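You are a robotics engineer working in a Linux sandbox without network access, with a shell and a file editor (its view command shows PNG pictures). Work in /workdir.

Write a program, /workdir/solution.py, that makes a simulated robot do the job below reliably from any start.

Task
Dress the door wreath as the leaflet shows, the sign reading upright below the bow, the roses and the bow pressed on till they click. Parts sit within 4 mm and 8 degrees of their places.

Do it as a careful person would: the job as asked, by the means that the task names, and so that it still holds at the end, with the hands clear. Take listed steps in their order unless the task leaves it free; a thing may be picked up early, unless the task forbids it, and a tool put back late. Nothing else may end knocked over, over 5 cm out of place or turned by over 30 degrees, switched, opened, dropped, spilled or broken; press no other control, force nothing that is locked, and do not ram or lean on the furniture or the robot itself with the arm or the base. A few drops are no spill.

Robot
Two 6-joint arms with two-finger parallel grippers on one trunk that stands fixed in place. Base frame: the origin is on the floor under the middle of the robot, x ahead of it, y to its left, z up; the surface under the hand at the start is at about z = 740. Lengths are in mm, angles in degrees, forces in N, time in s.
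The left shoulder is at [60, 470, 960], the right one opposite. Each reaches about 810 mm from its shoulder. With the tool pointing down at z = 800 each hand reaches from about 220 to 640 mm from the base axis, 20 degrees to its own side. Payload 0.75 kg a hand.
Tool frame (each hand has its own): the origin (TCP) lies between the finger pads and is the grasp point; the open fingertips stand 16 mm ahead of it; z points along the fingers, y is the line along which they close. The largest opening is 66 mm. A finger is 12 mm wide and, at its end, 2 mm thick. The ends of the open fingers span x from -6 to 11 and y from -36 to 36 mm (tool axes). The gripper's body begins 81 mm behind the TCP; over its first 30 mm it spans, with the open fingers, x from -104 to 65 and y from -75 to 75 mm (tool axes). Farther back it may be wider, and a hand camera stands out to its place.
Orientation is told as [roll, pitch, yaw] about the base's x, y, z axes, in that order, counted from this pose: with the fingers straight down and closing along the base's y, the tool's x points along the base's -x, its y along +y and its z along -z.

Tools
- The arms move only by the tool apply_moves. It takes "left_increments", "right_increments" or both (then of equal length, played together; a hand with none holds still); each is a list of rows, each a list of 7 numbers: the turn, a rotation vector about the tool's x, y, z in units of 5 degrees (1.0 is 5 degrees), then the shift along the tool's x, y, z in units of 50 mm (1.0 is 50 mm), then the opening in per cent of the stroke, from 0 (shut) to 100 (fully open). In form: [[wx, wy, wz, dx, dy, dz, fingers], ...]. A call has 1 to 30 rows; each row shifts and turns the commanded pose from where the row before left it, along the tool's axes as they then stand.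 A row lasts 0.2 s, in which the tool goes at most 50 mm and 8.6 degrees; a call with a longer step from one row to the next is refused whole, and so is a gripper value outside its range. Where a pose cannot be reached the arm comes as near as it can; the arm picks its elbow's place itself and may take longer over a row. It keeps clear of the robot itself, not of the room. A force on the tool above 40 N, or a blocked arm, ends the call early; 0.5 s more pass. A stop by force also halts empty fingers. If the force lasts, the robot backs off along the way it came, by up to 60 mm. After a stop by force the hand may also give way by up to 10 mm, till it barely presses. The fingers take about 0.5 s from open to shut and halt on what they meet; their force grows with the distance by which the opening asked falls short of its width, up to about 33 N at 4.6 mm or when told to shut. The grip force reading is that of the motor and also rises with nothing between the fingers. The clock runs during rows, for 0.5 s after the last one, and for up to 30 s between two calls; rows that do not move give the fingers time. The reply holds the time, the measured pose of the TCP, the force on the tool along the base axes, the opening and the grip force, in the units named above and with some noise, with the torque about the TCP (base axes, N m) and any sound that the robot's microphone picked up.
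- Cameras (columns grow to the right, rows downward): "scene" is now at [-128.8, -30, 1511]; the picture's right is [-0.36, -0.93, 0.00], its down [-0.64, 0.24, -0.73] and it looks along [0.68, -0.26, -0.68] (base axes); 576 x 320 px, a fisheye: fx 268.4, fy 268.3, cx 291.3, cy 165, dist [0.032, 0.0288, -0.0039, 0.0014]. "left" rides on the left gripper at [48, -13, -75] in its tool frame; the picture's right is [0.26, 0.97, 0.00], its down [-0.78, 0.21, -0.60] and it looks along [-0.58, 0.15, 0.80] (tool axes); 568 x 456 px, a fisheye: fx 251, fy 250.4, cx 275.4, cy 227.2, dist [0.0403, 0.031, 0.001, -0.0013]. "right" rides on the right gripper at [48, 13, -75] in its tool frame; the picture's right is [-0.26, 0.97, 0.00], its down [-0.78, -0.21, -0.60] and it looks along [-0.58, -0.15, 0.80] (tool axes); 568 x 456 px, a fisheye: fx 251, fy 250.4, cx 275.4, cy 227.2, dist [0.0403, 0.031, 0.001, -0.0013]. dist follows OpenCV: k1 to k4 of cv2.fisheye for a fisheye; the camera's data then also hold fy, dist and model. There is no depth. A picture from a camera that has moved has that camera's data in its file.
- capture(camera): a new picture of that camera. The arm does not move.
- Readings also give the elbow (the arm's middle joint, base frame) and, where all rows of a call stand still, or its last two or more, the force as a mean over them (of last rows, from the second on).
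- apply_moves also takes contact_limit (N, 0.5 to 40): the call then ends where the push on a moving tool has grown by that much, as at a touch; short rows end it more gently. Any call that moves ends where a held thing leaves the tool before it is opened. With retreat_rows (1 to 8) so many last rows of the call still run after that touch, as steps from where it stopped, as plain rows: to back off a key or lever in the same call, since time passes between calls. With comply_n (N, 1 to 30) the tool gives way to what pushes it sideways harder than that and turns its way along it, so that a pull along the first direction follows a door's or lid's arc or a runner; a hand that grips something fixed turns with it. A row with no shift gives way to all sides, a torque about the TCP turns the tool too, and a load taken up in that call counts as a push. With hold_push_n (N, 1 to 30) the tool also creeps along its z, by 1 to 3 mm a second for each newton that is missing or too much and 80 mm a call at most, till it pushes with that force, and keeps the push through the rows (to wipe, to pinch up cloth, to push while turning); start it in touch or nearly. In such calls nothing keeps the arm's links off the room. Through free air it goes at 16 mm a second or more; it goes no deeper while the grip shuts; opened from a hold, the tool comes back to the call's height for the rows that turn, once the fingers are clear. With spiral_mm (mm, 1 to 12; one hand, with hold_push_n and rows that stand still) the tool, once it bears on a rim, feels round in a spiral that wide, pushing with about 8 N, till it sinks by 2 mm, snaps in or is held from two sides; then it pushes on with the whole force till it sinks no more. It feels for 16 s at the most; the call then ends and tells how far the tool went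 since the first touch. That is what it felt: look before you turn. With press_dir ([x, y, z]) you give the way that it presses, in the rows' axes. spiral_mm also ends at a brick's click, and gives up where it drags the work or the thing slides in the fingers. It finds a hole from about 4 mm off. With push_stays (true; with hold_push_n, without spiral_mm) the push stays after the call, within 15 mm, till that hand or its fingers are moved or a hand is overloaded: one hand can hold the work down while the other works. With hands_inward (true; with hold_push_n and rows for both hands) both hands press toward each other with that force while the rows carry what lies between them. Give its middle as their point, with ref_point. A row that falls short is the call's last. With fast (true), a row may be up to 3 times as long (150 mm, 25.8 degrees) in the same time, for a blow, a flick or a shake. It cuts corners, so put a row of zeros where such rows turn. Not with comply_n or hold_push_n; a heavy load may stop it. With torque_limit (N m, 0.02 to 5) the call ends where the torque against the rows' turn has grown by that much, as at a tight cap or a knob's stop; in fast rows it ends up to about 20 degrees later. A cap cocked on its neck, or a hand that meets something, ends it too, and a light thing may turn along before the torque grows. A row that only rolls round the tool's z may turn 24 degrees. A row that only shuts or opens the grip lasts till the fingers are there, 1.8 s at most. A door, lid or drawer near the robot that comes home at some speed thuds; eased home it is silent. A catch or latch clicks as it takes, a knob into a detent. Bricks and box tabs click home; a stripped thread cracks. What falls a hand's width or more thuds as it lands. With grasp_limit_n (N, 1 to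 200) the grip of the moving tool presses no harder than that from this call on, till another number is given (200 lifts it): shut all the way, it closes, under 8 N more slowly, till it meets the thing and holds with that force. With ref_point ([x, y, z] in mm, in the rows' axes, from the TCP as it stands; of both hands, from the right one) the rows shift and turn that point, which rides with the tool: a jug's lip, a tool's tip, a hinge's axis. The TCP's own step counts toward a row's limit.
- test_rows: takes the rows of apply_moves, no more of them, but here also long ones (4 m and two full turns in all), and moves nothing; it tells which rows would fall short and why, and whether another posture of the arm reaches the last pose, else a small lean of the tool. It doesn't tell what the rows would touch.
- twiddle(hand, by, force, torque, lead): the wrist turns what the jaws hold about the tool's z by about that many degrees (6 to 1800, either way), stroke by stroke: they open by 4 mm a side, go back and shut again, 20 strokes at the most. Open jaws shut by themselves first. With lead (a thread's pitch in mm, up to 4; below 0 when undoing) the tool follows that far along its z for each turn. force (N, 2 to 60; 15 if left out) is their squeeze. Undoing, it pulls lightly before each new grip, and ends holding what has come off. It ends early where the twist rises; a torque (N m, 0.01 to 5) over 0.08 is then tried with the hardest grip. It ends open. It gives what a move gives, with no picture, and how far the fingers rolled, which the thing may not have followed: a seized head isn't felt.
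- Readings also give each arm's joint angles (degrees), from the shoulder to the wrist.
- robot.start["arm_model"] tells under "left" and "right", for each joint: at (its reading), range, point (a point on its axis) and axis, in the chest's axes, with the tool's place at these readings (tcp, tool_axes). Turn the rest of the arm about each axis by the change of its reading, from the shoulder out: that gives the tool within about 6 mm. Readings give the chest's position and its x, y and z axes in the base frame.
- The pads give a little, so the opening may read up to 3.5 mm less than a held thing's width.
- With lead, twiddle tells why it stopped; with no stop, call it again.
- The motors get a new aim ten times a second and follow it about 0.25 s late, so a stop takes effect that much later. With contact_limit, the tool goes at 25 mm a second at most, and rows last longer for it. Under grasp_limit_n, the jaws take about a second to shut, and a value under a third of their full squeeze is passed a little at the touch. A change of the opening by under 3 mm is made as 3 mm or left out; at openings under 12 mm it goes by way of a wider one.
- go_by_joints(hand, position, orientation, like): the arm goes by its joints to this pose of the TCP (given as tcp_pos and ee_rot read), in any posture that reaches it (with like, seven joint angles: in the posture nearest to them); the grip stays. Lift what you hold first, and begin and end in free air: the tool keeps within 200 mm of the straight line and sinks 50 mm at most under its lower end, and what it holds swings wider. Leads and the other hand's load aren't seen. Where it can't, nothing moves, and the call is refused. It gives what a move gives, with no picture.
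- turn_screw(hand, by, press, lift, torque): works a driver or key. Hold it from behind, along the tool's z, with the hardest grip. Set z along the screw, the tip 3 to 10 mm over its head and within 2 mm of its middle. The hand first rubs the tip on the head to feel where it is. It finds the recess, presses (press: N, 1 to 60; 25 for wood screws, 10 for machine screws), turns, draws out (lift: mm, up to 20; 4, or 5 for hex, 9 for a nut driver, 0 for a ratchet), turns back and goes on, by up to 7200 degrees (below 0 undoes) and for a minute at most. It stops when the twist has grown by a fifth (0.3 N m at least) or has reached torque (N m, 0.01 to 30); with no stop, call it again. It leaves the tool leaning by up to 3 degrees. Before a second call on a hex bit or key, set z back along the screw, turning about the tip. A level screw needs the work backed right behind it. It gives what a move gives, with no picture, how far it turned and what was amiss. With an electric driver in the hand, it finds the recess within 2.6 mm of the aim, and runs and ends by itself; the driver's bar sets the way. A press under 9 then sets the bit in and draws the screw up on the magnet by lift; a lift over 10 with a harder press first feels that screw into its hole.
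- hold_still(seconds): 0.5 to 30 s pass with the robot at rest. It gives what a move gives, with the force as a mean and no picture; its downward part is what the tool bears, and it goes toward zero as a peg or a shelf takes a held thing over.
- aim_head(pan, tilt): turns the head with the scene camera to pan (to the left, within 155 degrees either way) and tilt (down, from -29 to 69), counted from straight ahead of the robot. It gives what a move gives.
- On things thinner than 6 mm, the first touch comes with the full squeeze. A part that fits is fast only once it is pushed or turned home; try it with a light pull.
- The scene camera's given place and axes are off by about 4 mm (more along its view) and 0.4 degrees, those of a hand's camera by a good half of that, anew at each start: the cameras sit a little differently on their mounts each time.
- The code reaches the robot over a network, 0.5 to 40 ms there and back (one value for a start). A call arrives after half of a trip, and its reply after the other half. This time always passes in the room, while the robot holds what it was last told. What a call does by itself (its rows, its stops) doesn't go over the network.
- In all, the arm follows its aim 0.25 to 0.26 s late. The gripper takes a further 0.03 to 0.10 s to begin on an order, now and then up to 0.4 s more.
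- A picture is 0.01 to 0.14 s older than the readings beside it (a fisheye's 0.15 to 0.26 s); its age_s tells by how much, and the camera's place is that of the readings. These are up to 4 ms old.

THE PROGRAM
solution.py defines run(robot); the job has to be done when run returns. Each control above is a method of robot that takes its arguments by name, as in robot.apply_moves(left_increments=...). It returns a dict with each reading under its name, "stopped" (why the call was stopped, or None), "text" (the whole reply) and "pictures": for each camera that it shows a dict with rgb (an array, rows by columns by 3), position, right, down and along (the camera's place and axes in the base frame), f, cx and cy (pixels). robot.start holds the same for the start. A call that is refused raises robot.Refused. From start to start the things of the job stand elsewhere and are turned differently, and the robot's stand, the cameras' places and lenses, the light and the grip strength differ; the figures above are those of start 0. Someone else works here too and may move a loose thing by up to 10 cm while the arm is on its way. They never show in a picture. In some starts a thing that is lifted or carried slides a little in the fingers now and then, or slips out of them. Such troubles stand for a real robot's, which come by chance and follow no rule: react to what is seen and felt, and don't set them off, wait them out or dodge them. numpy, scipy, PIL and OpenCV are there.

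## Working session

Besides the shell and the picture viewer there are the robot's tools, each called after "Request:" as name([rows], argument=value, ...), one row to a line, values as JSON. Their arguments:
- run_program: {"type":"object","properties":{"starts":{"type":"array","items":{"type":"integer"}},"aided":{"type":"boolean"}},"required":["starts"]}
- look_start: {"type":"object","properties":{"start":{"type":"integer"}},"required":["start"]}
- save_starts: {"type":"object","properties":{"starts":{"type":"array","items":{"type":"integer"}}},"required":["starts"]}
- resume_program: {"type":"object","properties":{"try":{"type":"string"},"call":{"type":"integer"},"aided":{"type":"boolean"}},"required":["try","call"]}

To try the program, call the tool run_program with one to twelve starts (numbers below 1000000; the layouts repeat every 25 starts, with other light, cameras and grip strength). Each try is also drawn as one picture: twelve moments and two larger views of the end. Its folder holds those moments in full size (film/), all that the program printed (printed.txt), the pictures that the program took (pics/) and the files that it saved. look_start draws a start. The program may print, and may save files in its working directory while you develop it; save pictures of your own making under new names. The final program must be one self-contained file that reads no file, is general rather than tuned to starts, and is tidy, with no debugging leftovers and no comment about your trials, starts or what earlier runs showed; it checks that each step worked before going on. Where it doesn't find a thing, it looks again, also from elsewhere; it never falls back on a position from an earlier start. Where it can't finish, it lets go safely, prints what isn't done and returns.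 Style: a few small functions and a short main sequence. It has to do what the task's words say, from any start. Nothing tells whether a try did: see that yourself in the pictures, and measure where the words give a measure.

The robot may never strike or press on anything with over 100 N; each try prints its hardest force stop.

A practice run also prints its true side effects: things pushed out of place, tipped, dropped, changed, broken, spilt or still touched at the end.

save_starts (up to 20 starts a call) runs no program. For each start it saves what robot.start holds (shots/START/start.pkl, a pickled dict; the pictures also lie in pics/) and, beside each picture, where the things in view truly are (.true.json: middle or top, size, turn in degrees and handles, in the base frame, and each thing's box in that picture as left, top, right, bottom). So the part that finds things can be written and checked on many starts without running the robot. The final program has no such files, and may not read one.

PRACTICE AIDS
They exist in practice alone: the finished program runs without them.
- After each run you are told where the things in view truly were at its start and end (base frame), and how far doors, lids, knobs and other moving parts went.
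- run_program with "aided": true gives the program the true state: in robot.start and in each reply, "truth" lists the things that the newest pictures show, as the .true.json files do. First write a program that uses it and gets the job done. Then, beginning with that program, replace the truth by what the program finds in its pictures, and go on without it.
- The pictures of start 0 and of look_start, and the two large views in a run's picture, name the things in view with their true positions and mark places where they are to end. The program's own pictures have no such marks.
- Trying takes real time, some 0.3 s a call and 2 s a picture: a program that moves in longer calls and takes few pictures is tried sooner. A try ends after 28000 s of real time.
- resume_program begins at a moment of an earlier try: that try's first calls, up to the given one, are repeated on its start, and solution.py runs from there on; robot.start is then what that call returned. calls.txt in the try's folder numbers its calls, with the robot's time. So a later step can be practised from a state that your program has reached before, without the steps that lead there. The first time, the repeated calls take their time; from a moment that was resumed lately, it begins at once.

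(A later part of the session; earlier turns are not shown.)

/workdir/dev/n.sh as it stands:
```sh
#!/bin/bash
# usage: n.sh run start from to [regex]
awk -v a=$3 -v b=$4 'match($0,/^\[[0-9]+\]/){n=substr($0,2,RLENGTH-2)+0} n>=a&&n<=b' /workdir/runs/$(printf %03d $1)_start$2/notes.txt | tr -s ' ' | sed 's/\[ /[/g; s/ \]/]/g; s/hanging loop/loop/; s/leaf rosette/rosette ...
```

```bash
cd /workdir && W=150 dev/n.sh 49 39 935 1030 | grep -v '] ring'; echo; W=150 dev/n.sh 49 40 1170 1192| grep -v '] ring'; echo;  W=150 dev/n.sh 49 40 1325 1460| grep -v '] ring'
```

```text
[940] check rosette 0.52 [0.2 0 0] 0.4 0.5 ringerr [-0.3 -0.8] -0.7 parterr [-0.1 0.3 0.3] T 0 yaw 0 #139
[940] plan red rose 1 left 2.1
[947] last look red rose 0.3 [-0.4 0.2 -0.1] parterr [19.2 -10 6.4] T 90 yaw 0 #140
[950] grab red rose 50.8 [-0.5 0 -1.8] [29.5 27.4 110.4 -3.5 39.3 -145.7]
[953] in_hand red rose 0.3 [-1.1 1.3 -0.1] [-1.4 -0.2 0.7] #141
[953] goal 0 0.7
[957] in_hand red rose 0.32 [-1.1 1.2 -0.2] [-1.3 -0.2 0.6] #142
[960] in_hand red rose 0.31 [-1.1 1.2 -0.2] [-1.4 -0.2 0.7] #144
[963] hover [0 -0.1 13.7] [39 30 100 44 52 -109]
[964] sink 1.91
[964] seek False [-0.7 -0.2 1.9]
[965] press 13 False [-0.3 -0.4 1.2]
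[966] press 18 False [0.1 -0.1 0.9]
[967] press 23 False [0.7 0.7 0.6]
[968] press 28 False [1.7 1.1 0.1]
[974] in_hand red rose 0.31 [-1.3 0.8 -0.2] [-0.9 -0.2 0.4] #146
[977] in_hand red rose 0.29 [-1.4 0.7 -0.2] [-0.8 -0.2 0.4] #148
[980] hover [-0.4 0.1 13.4] [39 29 101 44 52 -109]
[981] sink 1.32
[981] seek False [0.9 -0.2 1.3]
[982] press 13 False [1.2 -0.2 0.5]
[983] press 18 False [2 0.2 0.1]
[984] press 23 False [2.4 0.4 -0.3]
[985] press 28 False [3.2 1.1 -0.7]
[991] in_hand red rose 0.29 [-1.6 1.5 -0.3] [-1.7 -0.2 1.3] #150
[994] in_hand red rose 0.3 [-1.5 1.5 -0.3] [-1.9 -0.2 1.3] #152
[1000] hover [-0.4 0.4 13.2] [39 30 100 44 53 -108]
[1001] sink 2.68
[1001] seek False [-1.1 -0.6 2.7]
[1002] press 13 False [-0.9 -1.3 2.2]
[1003] press 18 False [-0.9 -1.8 2]
[1004] press 23 False [-1.1 -2.8 1.5]
[1005] press 28 False [-2.4 -5.1 -0.7]
[1007] TROUBLE the red rose would not go onto its peg
[1011] put back 3 0.8 [509.7 292 749]
[1015] in_hand red rose 0.28 [-1.3 1.1 -0.3] [-1.4 -0.2 0.9] #154
[1029] reach red rose (3,) right [0.4895171230093835, 0.3444342238412842]

[1174] inspect white rose 0.39 [316.3 -247.5 750.6] 62 -173 parterr [19.3 8.5 29.6] T 61 yaw -2 #171
[1174] plan white rose 1 right 3.9
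[1181] last look white rose 0.3 [0.3 -1.7 0.3] parterr [19.6 6.8 29.9] T 61 yaw 3 #172
[1190] TROUBLE the right arm stopped short: out of reach

[1333] inspect white rose 0.39 [316.4 -245.9 750.6] 63 -164 parterr [19.4 10.1 29.6] T 61 yaw 1 #188
[1333] plan white rose 1 right 4.9
[1340] last look white rose 0.37 [-0 -0.2 0.2] parterr [19.4 9.8 29.9] T 61 yaw 1 #189
[1343] grab white rose 45.4 [-0.6 -0.2 -0.3] [54.5 23.7 124.4 -25.7 44.8 -125.3]
[1346] in_hand white rose 0.29 [0.8 -1.5 0.3] [1.2 0 -1.9] #190
[1346] goal 0 1.5
[1350] in_hand white rose 0.28 [0.7 -1.2 0.3] [0.8 -0 -1.5] #191
[1353] in_hand white rose 0.27 [0.7 -1 0.3] [0.6 -0 -1.1] #193
[1357] hover [0.1 0.3 15.5] [32 43 88 75 58 -117] TRUE [-1.7 1 12.5] tilt 9 yaw 2
[1358] sink 8.53
[1359] >> [] stopped in row 3 (right hand): it sank and bears again, or is held from two sides; the commanded pose is now the measured one
[1359] seek False [0.1 -2.2 1.4]
[1360] press 13 False [0.1 -2.1 -0.6]
[1361] press 18 False [0 -2.4 -3.2]
[1362] press 23 False [0.1 -2.4 -3.4]
[1363] press 28 False [0.1 -2.6 -3.6]
[1369] in_hand white rose 0.25 [0.6 0 0.3] [-0.1 -0 0.2] #195
[1372] in_hand white rose 0.24 [0.5 -0.1 0.3] [-0.1 -0 0.1] #197
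[1375] hover [-0.5 0.5 14.1] [32 41 92 78 56 -120] TRUE [-1.3 -2 10.5] tilt 7 yaw -3
[1376] sink 2.9
[1376] seek False [2.9 0.3 2.9]
[1377] press 13 False [3.5 0.3 -1.9]
[1378] press 18 False [3.6 0.4 -2.1]
[1379] press 23 False [3.5 0.3 -2.2]
[1380] press 28 False [3.5 0.4 -2.5]
[1386] in_hand white rose 0.23 [0.4 -0.1 0.2] [-0.1 -0 0.1] #199
[1389] in_hand white rose 0.24 [0.3 -0.7 0.2] [0.3 -0 -0.7] #201
[1391] hover [-0.4 -0.3 13.5] [32 42 92 77 56 -119] TRUE [-2.3 2 10.5] tilt 7 yaw -3
[1392] sink 8.6
[1393] >> [] stopped in row 3 (right hand): it sank and bears again, or is held from two sides; the commanded pose is now the measured one
[1393] seek False [6.8 -2.4 2]
[1394] press 13 False [6.7 -2.9 0.7]
[1395] press 18 False [6.1 -3.2 -3]
[1396] press 23 False [6.3 -3.1 -3.4]
[1397] press 28 False [6.3 -3.2 -3.8]
[1399] TROUBLE the white rose would not go onto its peg
[1400] put back 6 6.5 [492.9 -236.9 749.2]
[1405] in_hand white rose 0.24 [0.4 0.1 0.2] [-0.3 -0 0.4] #203
[1420] reach white rose (6,) right [0.4002074104890494, 0.6879697081552892]
[1438] note right [('bow', 748, -219, 1.0), ('whi', 496, -228, 0.77)]
[1452] inspect white rose 0.54 [492.8 -231 751.2] 0 -6 parterr [1.8 7 2.2] T 0 yaw -2 #207
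[1452] plan white rose 1 right 0.7
[1459] last look white rose 0.49 [-0.3 -0.1 0.3] parterr [1.5 6.9 2.5] T 0 yaw -2 #208
```

```bash
cd /workdir/dev; wc -l src/*.py; cat mk.sh; cat src/a_base.py src/b_view.py
```

```text
  288 src/a_base.py
  175 src/b_view.py
   83 src/c_fit.py
  149 src/d_kinds.py
  114 src/e_ring.py
  108 src/f_find.py
  127 src/g_plan.py
  188 src/h_bench.py
  337 src/i_moves.py
  142 src/j_main.py
   67 src/x_log.py
 1778 total
#!/bin/bash
cd /workdir; cat dev/src/[a-w]_*.py dev/src/x_log.py "$@" > solution.py; python3 -m py_compile solution.py
"""Dress the door wreath: find each part with the hand cameras and set it on its peg, in the leaflet's order."""
from contextlib import suppress
from copy import copy
from dataclasses import dataclass, replace
from functools import partial
from itertools import chain, product

import cv2
import numpy as np
from scipy.optimize import least_squares
from scipy.spatial.transform import Rotation

TABLE, BOARD, DISC, PEG_TOP, SAFE = 740.0, 749.0, 775.0, 796.0, 895.0
UP = np.array([0.0, 0.0, 1.0])


class Trouble(Exception):
    """A step that did not work out."""


# ---------------------------------------------------------------- geometry
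# Poses are 4x4 matrices in mm; most of these helpers also take stacks of them.

def turn(axis, degrees):
    """Pose that turns about the x, y or z axis."""
    c, s = np.cos(np.radians(degrees)), np.sin(np.radians(degrees))
    i, j = {"x": (1, 2), "y": (2, 0), "z": (0, 1)}[axis]
    pose = np.zeros(np.shape(c) + (4, 4)) + np.eye(4)
    pose[..., i, i], pose[..., i, j], pose[..., j, i], pose[..., j, j] = c, -s, s, c
    return pose


def shift(vector, rotvec=None):
    """Pose from a position and an optional rotation vector in degrees."""
    pose = np.zeros(np.shape(vector)[:-1] + (4, 4)) + np.eye(4)
    pose[..., :3, 3] = vector
    if rotvec is not None:
        pose[:3, :3] = cv2.Rodrigues(np.radians(np.asarray(rotvec, float)))[0]
    return pose


def lifted(pose, height):
    return shift(height * UP) @ pose


def apply(pose, points):
    offset = pose[..., None, :3, 3] if pose.ndim > 2 and np.ndim(points) > 1 else pose[..., :3, 3]
    return np.asarray(points, float) @ np.swapaxes(pose[..., :3, :3], -1, -2) + offset


def inverse(pose):
    return np.linalg.inv(pose)


def rotvec(pose):
    return Rotation.from_matrix(pose[:3, :3]).as_rotvec(degrees=True)


def norm(vector):
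    return np.sqrt(np.einsum("...i,...i", vector, vector))


def ramp(value, low, high):
    return np.clip((value - low) / (high - low), 0, 1)


def arccos(value):
    return np.degrees(np.arccos(np.clip(value, -1, 1)))


def wrap(degrees, period=360):
    return (degrees + period / 2) % period - period / 2


def bearing(vector):
    return np.degrees(np.arctan2(vector[..., 1], vector[..., 0]))


def heading(degrees):
    return turn("z", degrees)[..., :3, 0]


def leaning(position, azimuth, tilt):
    """Tool pose with the fingers leaning from straight down toward an azimuth."""
    return shift(position) @ turn("z", azimuth) @ turn("y", 180 - tilt)


def lathe(profile, sides=24):
    """Points of a solid of revolution given as (radius, height) pairs."""
    return np.concatenate([radius * heading(np.arange(sides) * 360 / sides) + height * UP for radius, height in profile])


def box(xs, ys, zs):
    return np.array([(x, y, z) for x in xs for y in ys for z in zs], float)


# -------------------------------------------------------------------- arms

UPPER_ARM, KINK = np.hypot(60, 300), np.degrees(np.arctan2(60, 300))
LOW = np.array([-170, -100, 24, -170, 12, -172])
HIGH = np.array([170, 69, 170, 170, 122, 172])
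SLACK = np.array([0.09, 0.82, 0.3, 0.05, 0.05, 0.05])  # degrees by which friction holds a joint back
DROOP = np.array([0.0, -0.7, 0.1, 0.0, -0.2, 0.0])  # degrees by which a joint is led against gravity
STIFFNESS = np.array([1, 4.5, 3.8, np.inf, 1.5, np.inf])  # N m per degree


class Arm:
    """One arm: kinematics with calibrated errors, and moves that make up for joint friction."""

    def __init__(self, robot, name):
        self.robot, self.name = robot, name
        self.side = 1 if name == "right" else -1
        self.shoulder = np.array([60.0, -470.0 * self.side, 960.0])
        self.errors, self.base = np.zeros(15), np.eye(4)
        self.way, self.opening, self.clicked = np.zeros(6), 100.0, False
        self.load, self.origin, self.glances = None, None, []  # the kind of part held, where it lay, the latest views of it
        self.grasped, self.held = None, None  # its pose in the tool's frame: when it was taken, and as it is seen now
        self.read(robot.start)
        self.sent = self.forward(self.joints)
        self.mount = inverse(self.sent) @ camera_pose(robot.start["pictures"][name])

    def forward(self, q):
        pose = shift(self.shoulder) @ turn("z", self.side * q[0]) @ turn("y", q[1]) @ shift([60, 0, 300])
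        pose = pose @ turn("y", q[2]) @ shift([0, 0, 300]) @ turn("z", self.side * q[3])
        return pose @ turn("y", q[4]) @ turn("z", self.side * q[5]) @ shift([0, 0, 200])

    def backward(self, pose):
        """Joint angles of a pose; the elbow comes out straight where it is too far away."""
        wrist = pose[..., :3, 3] - 200 * pose[..., :3, 2] - self.shoulder
        span, azimuth = np.minimum(norm(wrist), UPPER_ARM + 300), bearing(wrist)
        elbow = arccos((span ** 2 - UPPER_ARM ** 2 - 300 ** 2) / (600 * UPPER_ARM)) + KINK
        lift = arccos((span ** 2 + UPPER_ARM ** 2 - 300 ** 2) / (2 * span * UPPER_ARM))
        lean = arccos(wrist[..., 2] / norm(wrist)) - lift - KINK
        hand = turn("y", -lean - elbow) @ turn("z", -azimuth) @ pose
        roll, pitch, spin = bearing(hand[..., 2]), arccos(hand[..., 2, 2]), bearing(hand[..., 2, :2] * [-1, 1])
        return np.stack([self.side * azimuth, lean, elbow, self.side * roll, pitch, self.side * spin], -1)

    def offsets(self, q, errors):
        """True minus read joint angles: encoder offsets and sag under gravity."""
        upper, fore, hand = (np.sin(np.radians(q[..., links].sum(-1) + kink))
                             for links, kink in (([1], KINK), ([1, 2], 0), ([1, 2, 4], 0)))
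        sag = np.stack([upper + 0.6 * fore - 1.3, fore - 1, hand], -1) * errors[12:]
        return errors[:6] + sag @ np.eye(6)[[1, 2, 4]]

    def tool(self, q=None, errors=None):
        """True tool pose at read joint angles."""
        q, errors = self.joints if q is None else q, self.errors if errors is None else errors
        return self.base @ self.forward(q + self.offsets(q, errors))

    def eye(self, q, errors):
        """True pose of the hand camera at read joint angles."""
        return self.tool(q, errors) @ shift(errors[6:9]) @ self.mount @ shift([0, 0, 0], errors[9:12])

    def solve(self, pose):
        """Joint readings at which the tool truly has this pose."""
        q = self.backward(inverse(self.base) @ pose)
        return q - self.offsets(q, self.errors)

    def margin(self, pose):
        """Degrees left to the nearest joint limit, or as good as that to the trunk; below zero the pose is out of reach."""
        q, (x, y, _) = self.solve(pose), np.moveaxis(apply(pose, (0, 0, -200)), -1, 0)
        return np.minimum(np.minimum(q - LOW, HIGH - q).min(-1), (x - 180 - 55 * ramp(abs(y), 250, 130)) / 4)

    def read(self, reply):
        roll, pitch, yaw = reply[self.name + "_ee_rot"]
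        pose = shift(reply[self.name + "_tcp_pos"]) @ turn("z", yaw) @ turn("y", pitch) @ turn("x", roll) @ turn("y", 180)
        self.joints, self.width = self.backward(pose), reply[self.name + "_gripper_width"]
        self.clicked |= "snap" in reply["text"]

    def send(self, commands, pace=40.0, rest=0, **options):
        """Play commanded joint angles at no more than pace mm a row, then some rows at rest."""
        rows = []
        for command in commands:
            last = self.backward(self.sent)
            poses = [self.forward(q) for q in np.linspace(last, command, 5)]
            steps = [inverse(a) @ b for a, b in zip(poses, poses[1:])]
            length = 4 * max(max(norm(step[:3, 3]) / (pace if rows else 45), norm(rotvec(step)) / 7.5) for step in steps)
            for q in np.linspace(last, command, int(length) + 2)[1:]:
                step, self.sent = inverse(self.sent) @ self.forward(q), self.forward(q)
                rows.append([*(rotvec(step) / 5).tolist(), *(step[:3, 3] / 50).tolist(), self.opening])
        rows += [[0, 0, 0, 0, 0, 0, self.opening]] * rest
        for first in range(0, len(rows), 30):
            try:
                reply = self.robot.apply_moves(**{self.name + "_increments": rows[first:first + 30]}, **options)
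            except self.robot.Refused as refusal:
                reply = {**self.robot.hold_still(seconds=0.5), "stopped": str(refusal)}
            self.read(reply)
            if reply["stopped"] or "out of reach" in reply["text"]:
                self.sent, self.way = self.forward(self.joints + DROOP), np.zeros(6)
                raise Trouble(f"the {self.name} arm stopped short: {reply['stopped'] or 'out of reach'}")

    def follow(self, path, pace=40.0, free=True):
        """Go through joint angles, leading each joint by its friction."""
        path, commands = [self.joints, *path], []
        for here, there in zip(path, path[1:]):
            self.way = np.where(abs(there - here) > 0.04, np.sign(there - here), self.way)
            commands += [q + DROOP + SLACK * self.way for q in ([there] if commands else [here, there])]
        self.send(commands, pace)
        if free:
            self.sent = self.forward(commands[-1] + 0.8 * (self.joints - path[-1]))

    def line(self, pose, pace=15.0, free=True):
        """Go to a pose on a straight line; free tells that nothing is touched on the way."""
        start = self.tool()
        step = inverse(start) @ pose
        count = int(max(norm(step[:3, 3]) / 15, norm(rotvec(step)) / 5)) + 1
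        shares = np.arange(1, count + 1) / count
        self.follow([self.solve(start @ shift(step[:3, 3] * f, rotvec(step) * f)) for f in shares], pace, free)

    def settle(self, pose, point, within=0.8, height=2.0):
        """Correct until a point of the tool is where the pose puts it, within so much on the level and in height.

        Where the corrections pile up, the hand touches something, and they are taken back."""
        total = np.zeros(3)
        for count in range(8):
            miss = apply(self.tool(), point) - apply(pose, point)
            TRACE("settle", count, miss, only=norm(miss) > 5)
            if norm(miss / [within, within, height]) < 1:
                return
            total += miss
            if norm(total) > 18:
                TRACE("ease", count, miss, total)
                self.sent, self.way = shift(-0.6 * total) @ self.sent, np.zeros(6)
                self.send([self.joints + DROOP])
                if norm(miss) > 4.5:
                    raise Trouble(f"something is in the way of the {self.name} hand")
                return
            self.follow([self.solve(pose)], 5)

    def press(self, pose, force):
        """Lead the joints beyond a pose by what it takes to push straight down with a force."""
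        q = self.solve(pose)
        levers = np.array([self.forward(q + step)[2, 3] - self.forward(q)[2, 3] for step in np.eye(6) * np.degrees(1e-3)])
        self.send([q + DROOP + SLACK * self.way - force * levers / STIFFNESS], rest=1)

    def seek(self):
        """Sink with a light push; on a peg's tip, feel round till the hole is found."""
        with suppress(Trouble):
            self.send([], rest=3, hold_push_n=5, spiral_mm=4, press_dir=(-self.tool()[2, :3]).tolist())
        self.sent, self.way = self.forward(self.joints + DROOP), np.zeros(6)

    def holds(self):
        return self.load is not None and self.width > self.load.width / 2

    def raised(self, pose, height=SAFE):
        """The pose at a height that clears the table, drawn in where the arm is too short for it."""
        pose = lifted(pose, max(0, height - pose[2, 3]))
        inward = heading(bearing(self.shoulder - pose[:3, 3]))
        while self.solve(pose)[2] < LOW[2] + 1:
            pose = shift(inward * 3) @ pose
        return pose

    def travel(self, pose):
        """Go to a pose by way of the free air above the table."""
        if self.tool()[2, 3] < SAFE - 10:
            self.line(self.raised(self.tool()), 25)
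        path = np.linspace(self.joints, self.solve(self.raised(pose)), 9)[1:]
        self.follow([self.solve(self.raised(self.tool(q), SAFE - 10)) for q in path])
        if pose[2, 3] < SAFE:
            self.line(pose, 25)

    def home(self):
        azimuth = -12 * self.side
        pose = leaning(self.shoulder + 380 * heading(azimuth) + 20 * UP, azimuth, 0)
        if norm(self.tool()[:3, 3] - pose[:3, 3]) > 20:
            self.travel(pose)

    def fingers(self, width, **options):
        self.opening = float(np.clip(width / 0.66, 0, 100))
        self.send([], rest=1, **options)
        self.send([], rest=2, **options)

    def look(self):
        """A picture from the hand's camera; it also tells how a load now lies in the fingers."""
        self.send([], rest=1)
        picture = self.robot.capture(camera=self.name)["pictures"][self.name]
        view = View(picture, self)
        if self.load:
            if not self.holds():
                raise Trouble(f"the {self.load.name} has slipped out of the fingers")
            glance = View(picture, self, tips=4)
            glance.pose = inverse(glance.tool) @ glance.pose
            self.glances = self.glances[-2:] + [glance]
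            self.held = in_hand(self.glances, self.load, self.grasped)
            view.hide(view.tool @ self.held, self.load.solids, 4)
        return view


# ---------------------------------------------------------------- pictures

CELL = 3  # mm that a cell of an overhead image spans
FINGER = [[(x, y, z) for x, z, thick in corners for y in (0, thick)] for corners in (
    [(11, 16, 2.5), (-1, 16, 2.5), (24, -44, 20), (-11, -63, 24), (24, -63, 24)],
    [(24, -44, 20), (34, -54, 23), (34, -64, 23), (30, -81, 26), (-14, -81, 26), (-11, -63, 24)])]


def finger_solids(width, steps=7):
    """The fingers at an opening, as convex point sets in the tool frame."""
    blend = np.linspace(0, 1, steps)[:, None, None, None]
    solids = [(np.array(part) + [0, width / 2, 0]) * [1, side, 1] for part in FINGER for side in (-1, 1)]
    return [np.unique((solid[:, None] * blend + solid[None] * (1 - blend)).reshape(-1, 3), axis=0) for solid in solids]


def camera_pose(picture):
    pose = shift(picture["position"])
    pose[:3, :3] = Rotation.from_matrix(np.transpose([picture["right"], picture["down"], picture["along"]])).as_matrix()
    return pose


def blur(image, sigma):
    return cv2.GaussianBlur(image.astype(np.float32), (0, 0), sigma)


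def sample(image, pixels):
    return cv2.remap(image, np.array(pixels, np.float32, ndmin=3), None, cv2.INTER_LINEAR)


class View:
    """A picture with its lens, the place that it was taken from, and the pixels that nothing hides."""

    def __init__(self, picture, arm=None, tips=16):
        self.focus, self.centre = np.array([picture["f"], picture["fy"]]), np.array([picture["cx"], picture["cy"]])
        self.dist, self.pose = picture["dist"], camera_pose(picture)
        self.colour, self.layers = blur(picture["rgb"] / 255, 0.6), {}
        rows, columns = np.indices(self.colour.shape[:2])
        self.clear = (np.hypot(columns - self.centre[0], rows - self.centre[1]) < 1.12 * self.focus[0]).astype(np.float32)
        self.clear[:3], self.clear[-3:], self.clear[:, :3], self.clear[:, -3:] = 0, 0, 0, 0
        if arm:
            self.joints = arm.backward(self.pose @ inverse(arm.mount))
            self.tool, self.pose = arm.tool(self.joints), arm.eye(self.joints, arm.errors)
            self.hide(self.tool, [solid[solid[:, 2] <= tips + 0.1] for solid in finger_solids(arm.width)], 6)

    def layer(self, feature):
        """The image that a feature function makes of the picture."""
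        if feature not in self.layers:
            self.layers[feature] = feature(self.colour).astype(np.float32)
        return self.layers[feature]

    def hide(self, pose, solids, margin):
        """Leave the pixels of convex solids out of what is measured."""
        for solid in solids:
            hull = cv2.convexHull(np.clip(self.project(apply(pose, solid)), -2000, 2000).astype(np.int32))
            cv2.fillConvexPoly(self.clear, hull, 0)
            cv2.polylines(self.clear, [hull], True, 0, 2 * margin)

    def lens(self, local):
        """Pixels of points in the camera's frame."""
        radius = np.maximum(norm(local[..., :2]), 1e-9)
        angle = np.arctan2(radius, local[..., 2])
        bent = angle * np.polyval([*self.dist[::-1], 1], angle ** 2)
        return self.centre + self.focus * local[..., :2] * (bent / radius)[..., None]

    def project(self, points):
        return self.lens(apply(inverse(self.pose), points))


def redness(colour):
    red, green, blue = cv2.split(colour)
    return ramp((red - np.maximum(green, blue)) / (red + 0.03), 0.4, 0.6)


def greenness(colour):
    red, green, blue = cv2.split(colour)
    return ramp((green - np.maximum(red, blue)) / (green + 0.06), 0.04, 0.14)


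def goldness(colour):
    """Golden, or glaring as satin does."""
    red, green, blue = cv2.split(colour)
    return np.maximum(ramp((green - blue) / (green + 0.03), 0.3, 0.55) * (red > green), ramp(green, 0.75, 0.88))


def warmth(colour):
    red, green, blue = cv2.split(colour)
    return ramp((red - blue) / (red + 0.03), 0.1, 0.25) * (green > blue)


def greyness(colour):
    return 1 - ramp((colour.max(2) - colour.min(2)) / (colour.max(2) + 0.03), 0.1, 0.45)


def whiteness(colour):
    return colour.min(2) ** 2


def ink(colour):
    """Crimson, as the sign's lettering is."""
    red, green, blue = cv2.split(colour)
    return ramp((red - 2 * green + blue) / (red + 0.03), 0.05, 0.25)


def novelty(colour):
    """How much each pixel stands out from the smooth board or table around it."""
    root = np.sqrt(colour)
    return ramp(norm(root - cv2.medianBlur((root * 255).astype(np.uint8), 17) / 255), 0.02, 0.07)


def brass(colour):
    """Standing out and not green, as the hanging loop is."""
    return novelty(colour) * (1 - greenness(colour))


def wiry(colour):
    """On a thin line, the more so on a yellow one."""
    def ridge(image, kind):
        return cv2.morphologyEx(image, kind, cv2.getStructuringElement(cv2.MORPH_ELLIPSE, (9, 9)))

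    red, green, blue = cv2.split(colour)
    line = np.maximum(*(norm(ridge(np.sqrt(colour), kind)) for kind in (cv2.MORPH_TOPHAT, cv2.MORPH_BLACKHAT)))
    yellow = ridge((np.minimum(red, green) - blue) / (green + 0.05), cv2.MORPH_TOPHAT)
    return (ramp(line, 0.02, 0.12) + ramp(yellow, 0.03, 0.15)) / 2 * (1 - greenness(colour))


def figured(colour):
    return cv2.morphologyEx(novelty(colour).astype(np.float32), cv2.MORPH_CLOSE, np.ones((7, 7)))


def petals(colour):
    """Grey and finely figured, as the white roses are."""
    return figured(colour) * (0.4 + 0.6 * greyness(colour)) * (1 - redness(colour))


def ribbon(colour):
    """Golden and finely figured, as the bow is."""
    return figured(colour) * (0.2 + 0.5 * goldness(colour) + 0.3 * warmth(colour))


def grid(centre, half, step=CELL):
    """Places on the level of the centre."""
    x, y = np.meshgrid(*(np.arange(-h, h + step / 2, step) for h in np.broadcast_to(half, 2)), indexing="ij")
    return np.dstack([x, y, 0 * x]) + centre


def overhead(views, places, *features):
    """Each feature's mean at the places over the views that show them; near views count more."""
    total, weights = np.zeros((len(features),) + places.shape[:2]), 0.05
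    for view in views:
        pixels = view.project(places)
        weight = sample(view.clear, pixels) * np.minimum((350 / norm(places - view.pose[:3, 3])) ** 3, 1)
        total, weights = total + [weight * sample(view.layer(feature), pixels) for feature in features], weights + weight
    return total / weights


def mean_over(image, kernel):
    return cv2.filter2D(image, -1, kernel / kernel.sum(), borderType=cv2.BORDER_CONSTANT)


def around(image, outer, inner=0):
    """Mean of an overhead image over a disc or a ring around each cell."""
    radius = norm(grid([0, 0, 0], outer // CELL * CELL))
    return mean_over(image, (radius <= outer) & (radius >= inner))


def oblong(image, half, yaw):
    """Mean of an overhead image over a turned rectangle around each cell."""
    places = apply(turn("z", -yaw), grid([0, 0, 0], norm(half) // CELL * CELL))
    return mean_over(image, (abs(places[..., :2]) <= half).all(2))


def peak(places, score):
    return places.reshape(-1, 3)[score.argmax()], score.max()
```

```bash
cd /workdir/dev; cat src/c_fit.py src/d_kinds.py
```

```text
# ----------------------------------------------------------- outline fitting

ROUGH = 0.03


def outline(project, solids, spacing=3.0):
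    """Points on the outline of a union of convex solids, their outward normals in the picture, and their solids."""
    hulls = []
    for solid, pixels in zip(solids, np.split(project(np.concatenate(solids)), np.cumsum([len(s) for s in solids]))):
        order = cv2.convexHull(pixels.astype(np.float32), returnPoints=False)[:, 0]
        order = np.append(order, order[0])
        sides = np.diff(pixels[order], axis=0)
        lengths = norm(sides) + 1e-9
        along, outward = np.append(0, np.cumsum(lengths)), sides[:, ::-1] * [1, -1] / lengths[:, None]
        stops = np.arange(0, along[-1], spacing)
        side = np.searchsorted(along, stops, "right") - 1
        share = ((stops - along[side]) / lengths[side])[:, None]
        hulls.append((solid[order[side]] * (1 - share) + solid[order[side + 1]] * share, outward[side],
                      pixels[order[side]] + sides[side] * share, outward, (pixels[order[:-1]] * outward).sum(1)))
    points, normals, pixels = (np.concatenate([hull[k] for hull in hulls]) for k in range(3))
    free = np.all([((pixels + 1.5 * normals) @ outward.T - levels).max(1) > 0.5 for *_, outward, levels in hulls], 0)
    return points[free], normals[free], np.repeat(range(len(hulls)), [len(hull[0]) for hull in hulls])[free]


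def edges(view, features, pixels, normals, reach):
    """How far along each normal the thing seems to end, and how sure that is.

    Its edge is a change of colour with calm beyond it, or one at which the thing's feature falls."""
    steps = np.arange(-reach - 3, reach + 8)
    lines = pixels[:, None] + normals[:, None] * steps[:, None]
    colour = sample(view.layer(np.sqrt), lines)
    inside = sum(sample(view.layer(feature), lines) * (features == feature)[:, None] for feature in set(features))
    change, at = norm(colour[:, 2:] - colour[:, :-2]), np.arange(2 * reach + 1) + 2
    before, peak, after = (change[:, at + k] for k in (-1, 0, 1))
    beyond = np.mean([change[:, at + k] for k in (3, 4, 5, 6)], 0)
    fall = ramp(inside[:, at - 1] - inside[:, at + 3], -0.15, 0.35)
    sure = (peak >= before) * (peak > after) * (peak / (peak + 0.04 + 3 * beyond) + peak / (peak + 0.04) * fall) / 2 * ramp(fall, -0.1, 0.2)
    best = np.arange(len(pixels)), np.argmax(sure * np.exp(-0.5 * (steps[at + 1] / reach) ** 2), 1)
    between = 0.5 * (before - after)[best] / np.minimum((before - 2 * peak + after)[best], -1e-6)
    return best[1] - reach + np.clip(between, -0.5, 0.5), sure[best]


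def fit(views, solids, feature, place, sigma, reaches, start=None):
    """Parameters that lay the solids' outline on the edges in the views, and how well it then lies.

    place(parameters, view) is the pose of the solids in the camera's frame; sigma is each parameter's spread.
    The outline of a thick solid is only roughly known, so it counts less, the more so from close by."""
    sigma, rough = np.array(sigma, float), ROUGH * np.array([np.ptp(solid, axis=0).min() for solid in solids])
    x, features = 0 * sigma if start is None else start, np.broadcast_to(feature, len(solids))
    for reach in reaches:
        rows = [np.zeros((0, len(x) + len(views) + 3))]
        for view, bias in zip(views, 0.3 * np.eye(len(views))):
            pose = place(x, view)
            points, normals, owners = outline(lambda p: view.lens(apply(pose, p)), solids)
            pixels, *moved = view.lens(apply(np.array([pose] + [place(x + step, view) for step in np.diag(sigma) / 100]), points))
            slopes = 100 * ((moved - pixels) * normals).sum(2).T
            doubt = 3 * rough[owners] ** 2 * (view.focus[0] / norm(apply(pose, points))) ** 3
            found = np.c_[slopes, np.tile(bias, (len(pixels), 1)), np.transpose(edges(view, features[owners], pixels, normals, reach)), doubt]
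            rows.append(found[sample(view.clear, pixels)[0] > 0.9])
        rows = np.concatenate(rows)
        slope, (miss, sure, doubt) = rows[:, :-3], rows[:, -3:].T
        pull, left = np.r_[-x / sigma, np.zeros(len(views))], miss
        for scale in (1, 0.5, 0.3, 0.3):
            trust = sure ** 2 / (0.5 + doubt / 2) / (1 + left ** 2 / ((scale * reach) ** 2 + doubt / 8))
            step = np.linalg.solve(slope.T @ (slope * trust[:, None]) + np.eye(len(pull)), slope.T @ (trust * miss) + pull)
            left = miss - slope @ step
        x = x + step[:len(x)] * sigma
    return x, np.sum(sure * np.exp(-left ** 2 / (6 + doubt / 8))) / (len(left) + 15)


def refine(views, solids, feature, pose, sigma, reaches=(8, 5, 3, 3), frame=None):
    """The pose, shifted along and turned about the axes of a frame, that fits the views best, and how well."""
    frame = shift(pose[:3, 3]) if frame is None else frame
    eyes, local = {view: inverse(view.pose) @ frame for view in views}, inverse(frame) @ pose
    x, score = fit(views, solids, feature, lambda x, view: eyes[view] @ shift(x[:3], x[3:]) @ local, sigma, reaches)
    return frame @ shift(x[:3], x[3:]) @ local, score


def best(tries):
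    """The try with the highest score, which is its last item."""
    return max(tries, key=lambda found: found[-1])


# ------------------------------------------------------------------- parts
# A part's frame lies at the foot of its hole, with x toward the top of the wreath.

PEGS = 100 * heading(45 * np.arange(8))
PEG_NAMES = ("top", "top left", "left", "bottom left", "bottom", "bottom right", "right", "top right")


def peg_solids():
    return [lathe([(3.2, 0), (3.2, 10)], 12), lathe([(2.1, 10), (2.1, 17), (1.1, 20)], 12), lathe([(9.2, 0), (9.2, -1.2)])]


def rose_solids(wide, high):
    bloom = lathe([(9.3, 10), (18.3, 13.9), (23.5, 21.8), (26.2, 32), (25.4, 39), (14.9, 42.2)])
    return [bloom * [wide, wide, high], lathe([(6.5, 0), (6.5, 10)], 12)]


def rosette_solids():
    half = np.array([(7, 3, 2.4), (14, 9, 4.5), (22, 12.4, 6.3), (30, 12.3, 6.8), (38, 8.3, 5.6), (44.7, 0, 3.4)])
    return [apply(turn("z", 72 * k - 90), np.r_[half, half * [1, -1, 1]]) for k in range(5)] + [lathe([(8, 0), (8, 10)], 16)]


def bow_solids():
    angle = np.arange(12) * np.pi / 6
    out, up = np.sin(angle / 2), np.sin(angle)
    half = [np.concatenate([apply(turn("z", swing), np.c_[length * out, side * (5 + 3.5 * out), 18.3 + height * up])
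                            for side in (-1, 1)]) for swing, length, height in ((73, 40.4, 7), (102.2, 34.6, 8.1))]
    half.append(np.array([(-5, 0, 18.6), (-4, 7, 18.6), (-37, 25, 9.7), (-44, 10, 10.3)]))
    return half + [solid * [1, -1, 1] for solid in half] + [lathe([(4, 17), (6.5, 22), (4, 28)], 8), lathe([(6.5, 0), (6.5, 14)], 12)]


def loop_solids():
    return [lathe([(7.8, 0), (7.8, 10.4)], 16), box((6, 26), (-3.6, 3.6), (0, 3)), lathe([(23.6, 0.2), (23.6, 2.2)], 32) + [47, 0, 0]]


def wire_score(lines):
    """How clearly a circle of wire shows in the third worst of its eight sectors."""
    places, sectors = grid([0, 0, 0], 39), []
    for angle in range(0, 360, 45):
        inner, wire, outer = (mean_over(lines, (abs(wrap(bearing(places) - angle)) <= 22.5) & (abs(norm(places) - radius) <= half))
                              for radius, half in ((10, 5), (22.5, 3), (34, 4)))
        sectors.append(wire - np.maximum(inner, outer))
    return 2 * np.sort(sectors, 0)[2]


def plate_score(novel, grey, crimson):
    plate = novel + grey
    shape = np.max([oblong(plate, (21, 114), yaw) - oblong(plate, (39, 132), yaw) for yaw in range(0, 180, 6)], 0)
    return 2 * shape * ramp(around(crimson, 21), 0, 0.12)


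def rests(*tilts):
    """Ways to lie: for each tilt, given as (degrees, toward, step of yaw, period of yaw), a stack of all its yaws."""
    return [turn("z", np.arange(0, period, step) + toward) @ turn("y", tilt) @ turn("z", -toward) for tilt, toward, step, period in tilts]


@dataclass(eq=False)
class Kind:
    """What the parts of one sort have in common."""
    name: str
    solids: list  # its shape, as convex point sets
    feature: callable  # what tells it from its background
    bulk: list  # (x, y, radius, top) of upright cylinders that hold it
    grip: float  # height at which the finger tips hold it
    width: float  # its width there
    seats: tuple = ()  # the pegs that each part goes on
    middle: tuple = (0, 0, 0)  # the point at which it is spotted
    radius: float = 0  # about how far it reaches from there
    clues: tuple = ()  # features whose overhead images go into score
    score: callable = None
    rests: tuple = ()  # orientations in which it may lie
    period: int = 360  # degrees after which it looks the same
    spins: tuple = tuple(range(0, 360, 6))  # directions in which the hand may lean over it
    play: int = 0  # degrees by which closing fingers may straighten it
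    depth: float = 0  # how far behind the finger tips the pads bear on it
    clicks: bool = False

    @property
    def pinch(self):
        return self.grip + self.depth


ROSETTE = Kind("leaf rosette", rosette_solids(), greenness, [(0, 0, 42, 6), (0, 0, 8, 10)], grip=5.5, width=15,
               seats=((5,), (7,), (3,), (1,)), middle=(0, 0, 5), radius=42, clues=(greenness,),
               score=lambda green: around(green, 36), period=72,
               rests=rests((0, 0, 12, 72), (28, 0, 24, 360), (28, 36, 24, 360)))
SIGN = Kind("sign", [box((-20, 20), (-112, 112), (0.8, 4.5))], greyness, [(0, y, 23, 5) for y in range(-96, 97, 32)],
            grip=-3, width=39, seats=((2, 6),), middle=(0, 0, 4), radius=110, clues=(novelty, greyness, ink),
            score=plate_score, rests=rests((0, 0, 6, 180)), spins=(90, 270))
LOOP = Kind("hanging loop", loop_solids(), brass, [(0, 0, 8, 10), (47, 0, 25, 3)], grip=4.5, width=15,
            seats=((0,),), middle=(47, 0, 2), radius=30, clues=(wiry,), score=wire_score,
            rests=rests((0, 0, 15, 360), *((28, toward, 20, 360) for toward in (0, 90, 180, 270))),
            spins=tuple(6 * round(22.5 * flat / 6) for flat in range(16)))
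RED = Kind("red rose", rose_solids(1, 1), redness, [(0, 0, 27, 43)], grip=19, width=51,
           seats=((1,), (3,), (7,), (5,)), middle=(0, 0, 25), radius=27, clues=(redness,), score=lambda red: around(red, 21),
           rests=rests((0, 0, 1, 1), (56, 0, 30, 360), (180, 0, 1, 1)), period=6, depth=13, clicks=True)
WHITE = Kind("white rose", rose_solids(0.87, 0.965), petals, [(0, 0, 24, 41)], grip=18, width=44,
             seats=((2,), (4,), (6,)), middle=(0, 0, 24), radius=24, clues=(petals,),
             score=lambda grey: around(grey, 19) - 0.5 * around(grey, 42, 32), rests=RED.rests, period=6, depth=13, clicks=True)
BOW = Kind("bow", bow_solids(), goldness, [(0, 22, 23, 27), (0, -22, 23, 27), (-22, 0, 28, 22)], grip=19.5, width=14,
           seats=((0,),), middle=(-6, 0, 16), radius=42, clues=(ribbon,), score=lambda gold: 1.25 * around(gold, 27),
           rests=rests((0, 0, 20, 360), (42, 0, 15, 360), (30, 105, 20, 360), (30, -105, 20, 360), (180, 0, 20, 360)),
           spins=(90, 270), play=30, clicks=True)
PEG = Kind("peg", peg_solids(), whiteness, [], grip=12.5, width=4.5)
VINE = Kind("vine", [], None, [], grip=-17, width=46, spins=(90, 270))
LEAF = Kind("leaf", [], None, [], grip=1, width=24, spins=(0, 180))
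WIRE = Kind("wire", [], None, [], grip=-4, width=5, spins=(90, 270))
LEAFLET_ORDER = (ROSETTE, SIGN, LOOP, RED, WHITE, BOW)


def other_hold(frame, **hold):
    """The bow as a kind that is held elsewhere than at its knot, and the frame of that hold."""
    return replace(BOW, solids=[apply(inverse(frame), solid) for solid in BOW.solids], middle=apply(inverse(frame), BOW.middle),
                   play=0, **hold), frame


STEM, STEM_FRAME = other_hold(shift(14 * UP) @ turn("x", 180), grip=6, width=13, spins=Kind.spins)
LOBES = dict(other_hold(shift([0, 29 * side, 18.3]) @ turn("x", -90 * side) @ turn("z", 90), bulk=[(0, 0, 43, -58)],
                        grip=-5, depth=5, width=15) for side in (-1, 1))


def seat_on_ring(kind, pegs):
    return shift(PEGS[list(pegs)].mean(0) + 11.5 * kind.clicks * UP)


def handles(kind, pose, pinned):
    """(kind, pose) of the places by which a part on its peg can be turned."""
    if kind is ROSETTE:
        return [(LEAF, pose @ turn("z", angle - 90) @ shift([30, 0, 0])) for angle in range(0, 360, 72)]
    if kind is LOOP and pinned:
        return [(WIRE, pose @ shift([47, 0, -1]) @ turn("z", angle) @ shift([22.5, 0, 0])) for angle in (-90, -75, -60, 60, 75, 90)]
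    return [(kind, pose)]


def middle_of(kind, pose):
    return apply(pose, kind.middle)


def cylinders(parts):
    """(x, y, radius, top) of upright cylinders that hold these (kind, pose)."""
    rows = [[*apply(pose, (x, y, top / 2))[:2], radius, apply(pose, lathe([(0, 0), (0, top), (radius, top / 2)]) + [x, y, 0])[:, 2].max()]
            for kind, pose in parts for x, y, radius, top in kind.bulk]
    return np.reshape(rows, (-1, 4))


def gaps(places, obstacles):
    """Level distance from each place to the nearest cylinder."""
    return (norm(places[..., None, :2] - obstacles[:, :2]) - obstacles[:, 2]).min(-1, initial=np.inf)
```

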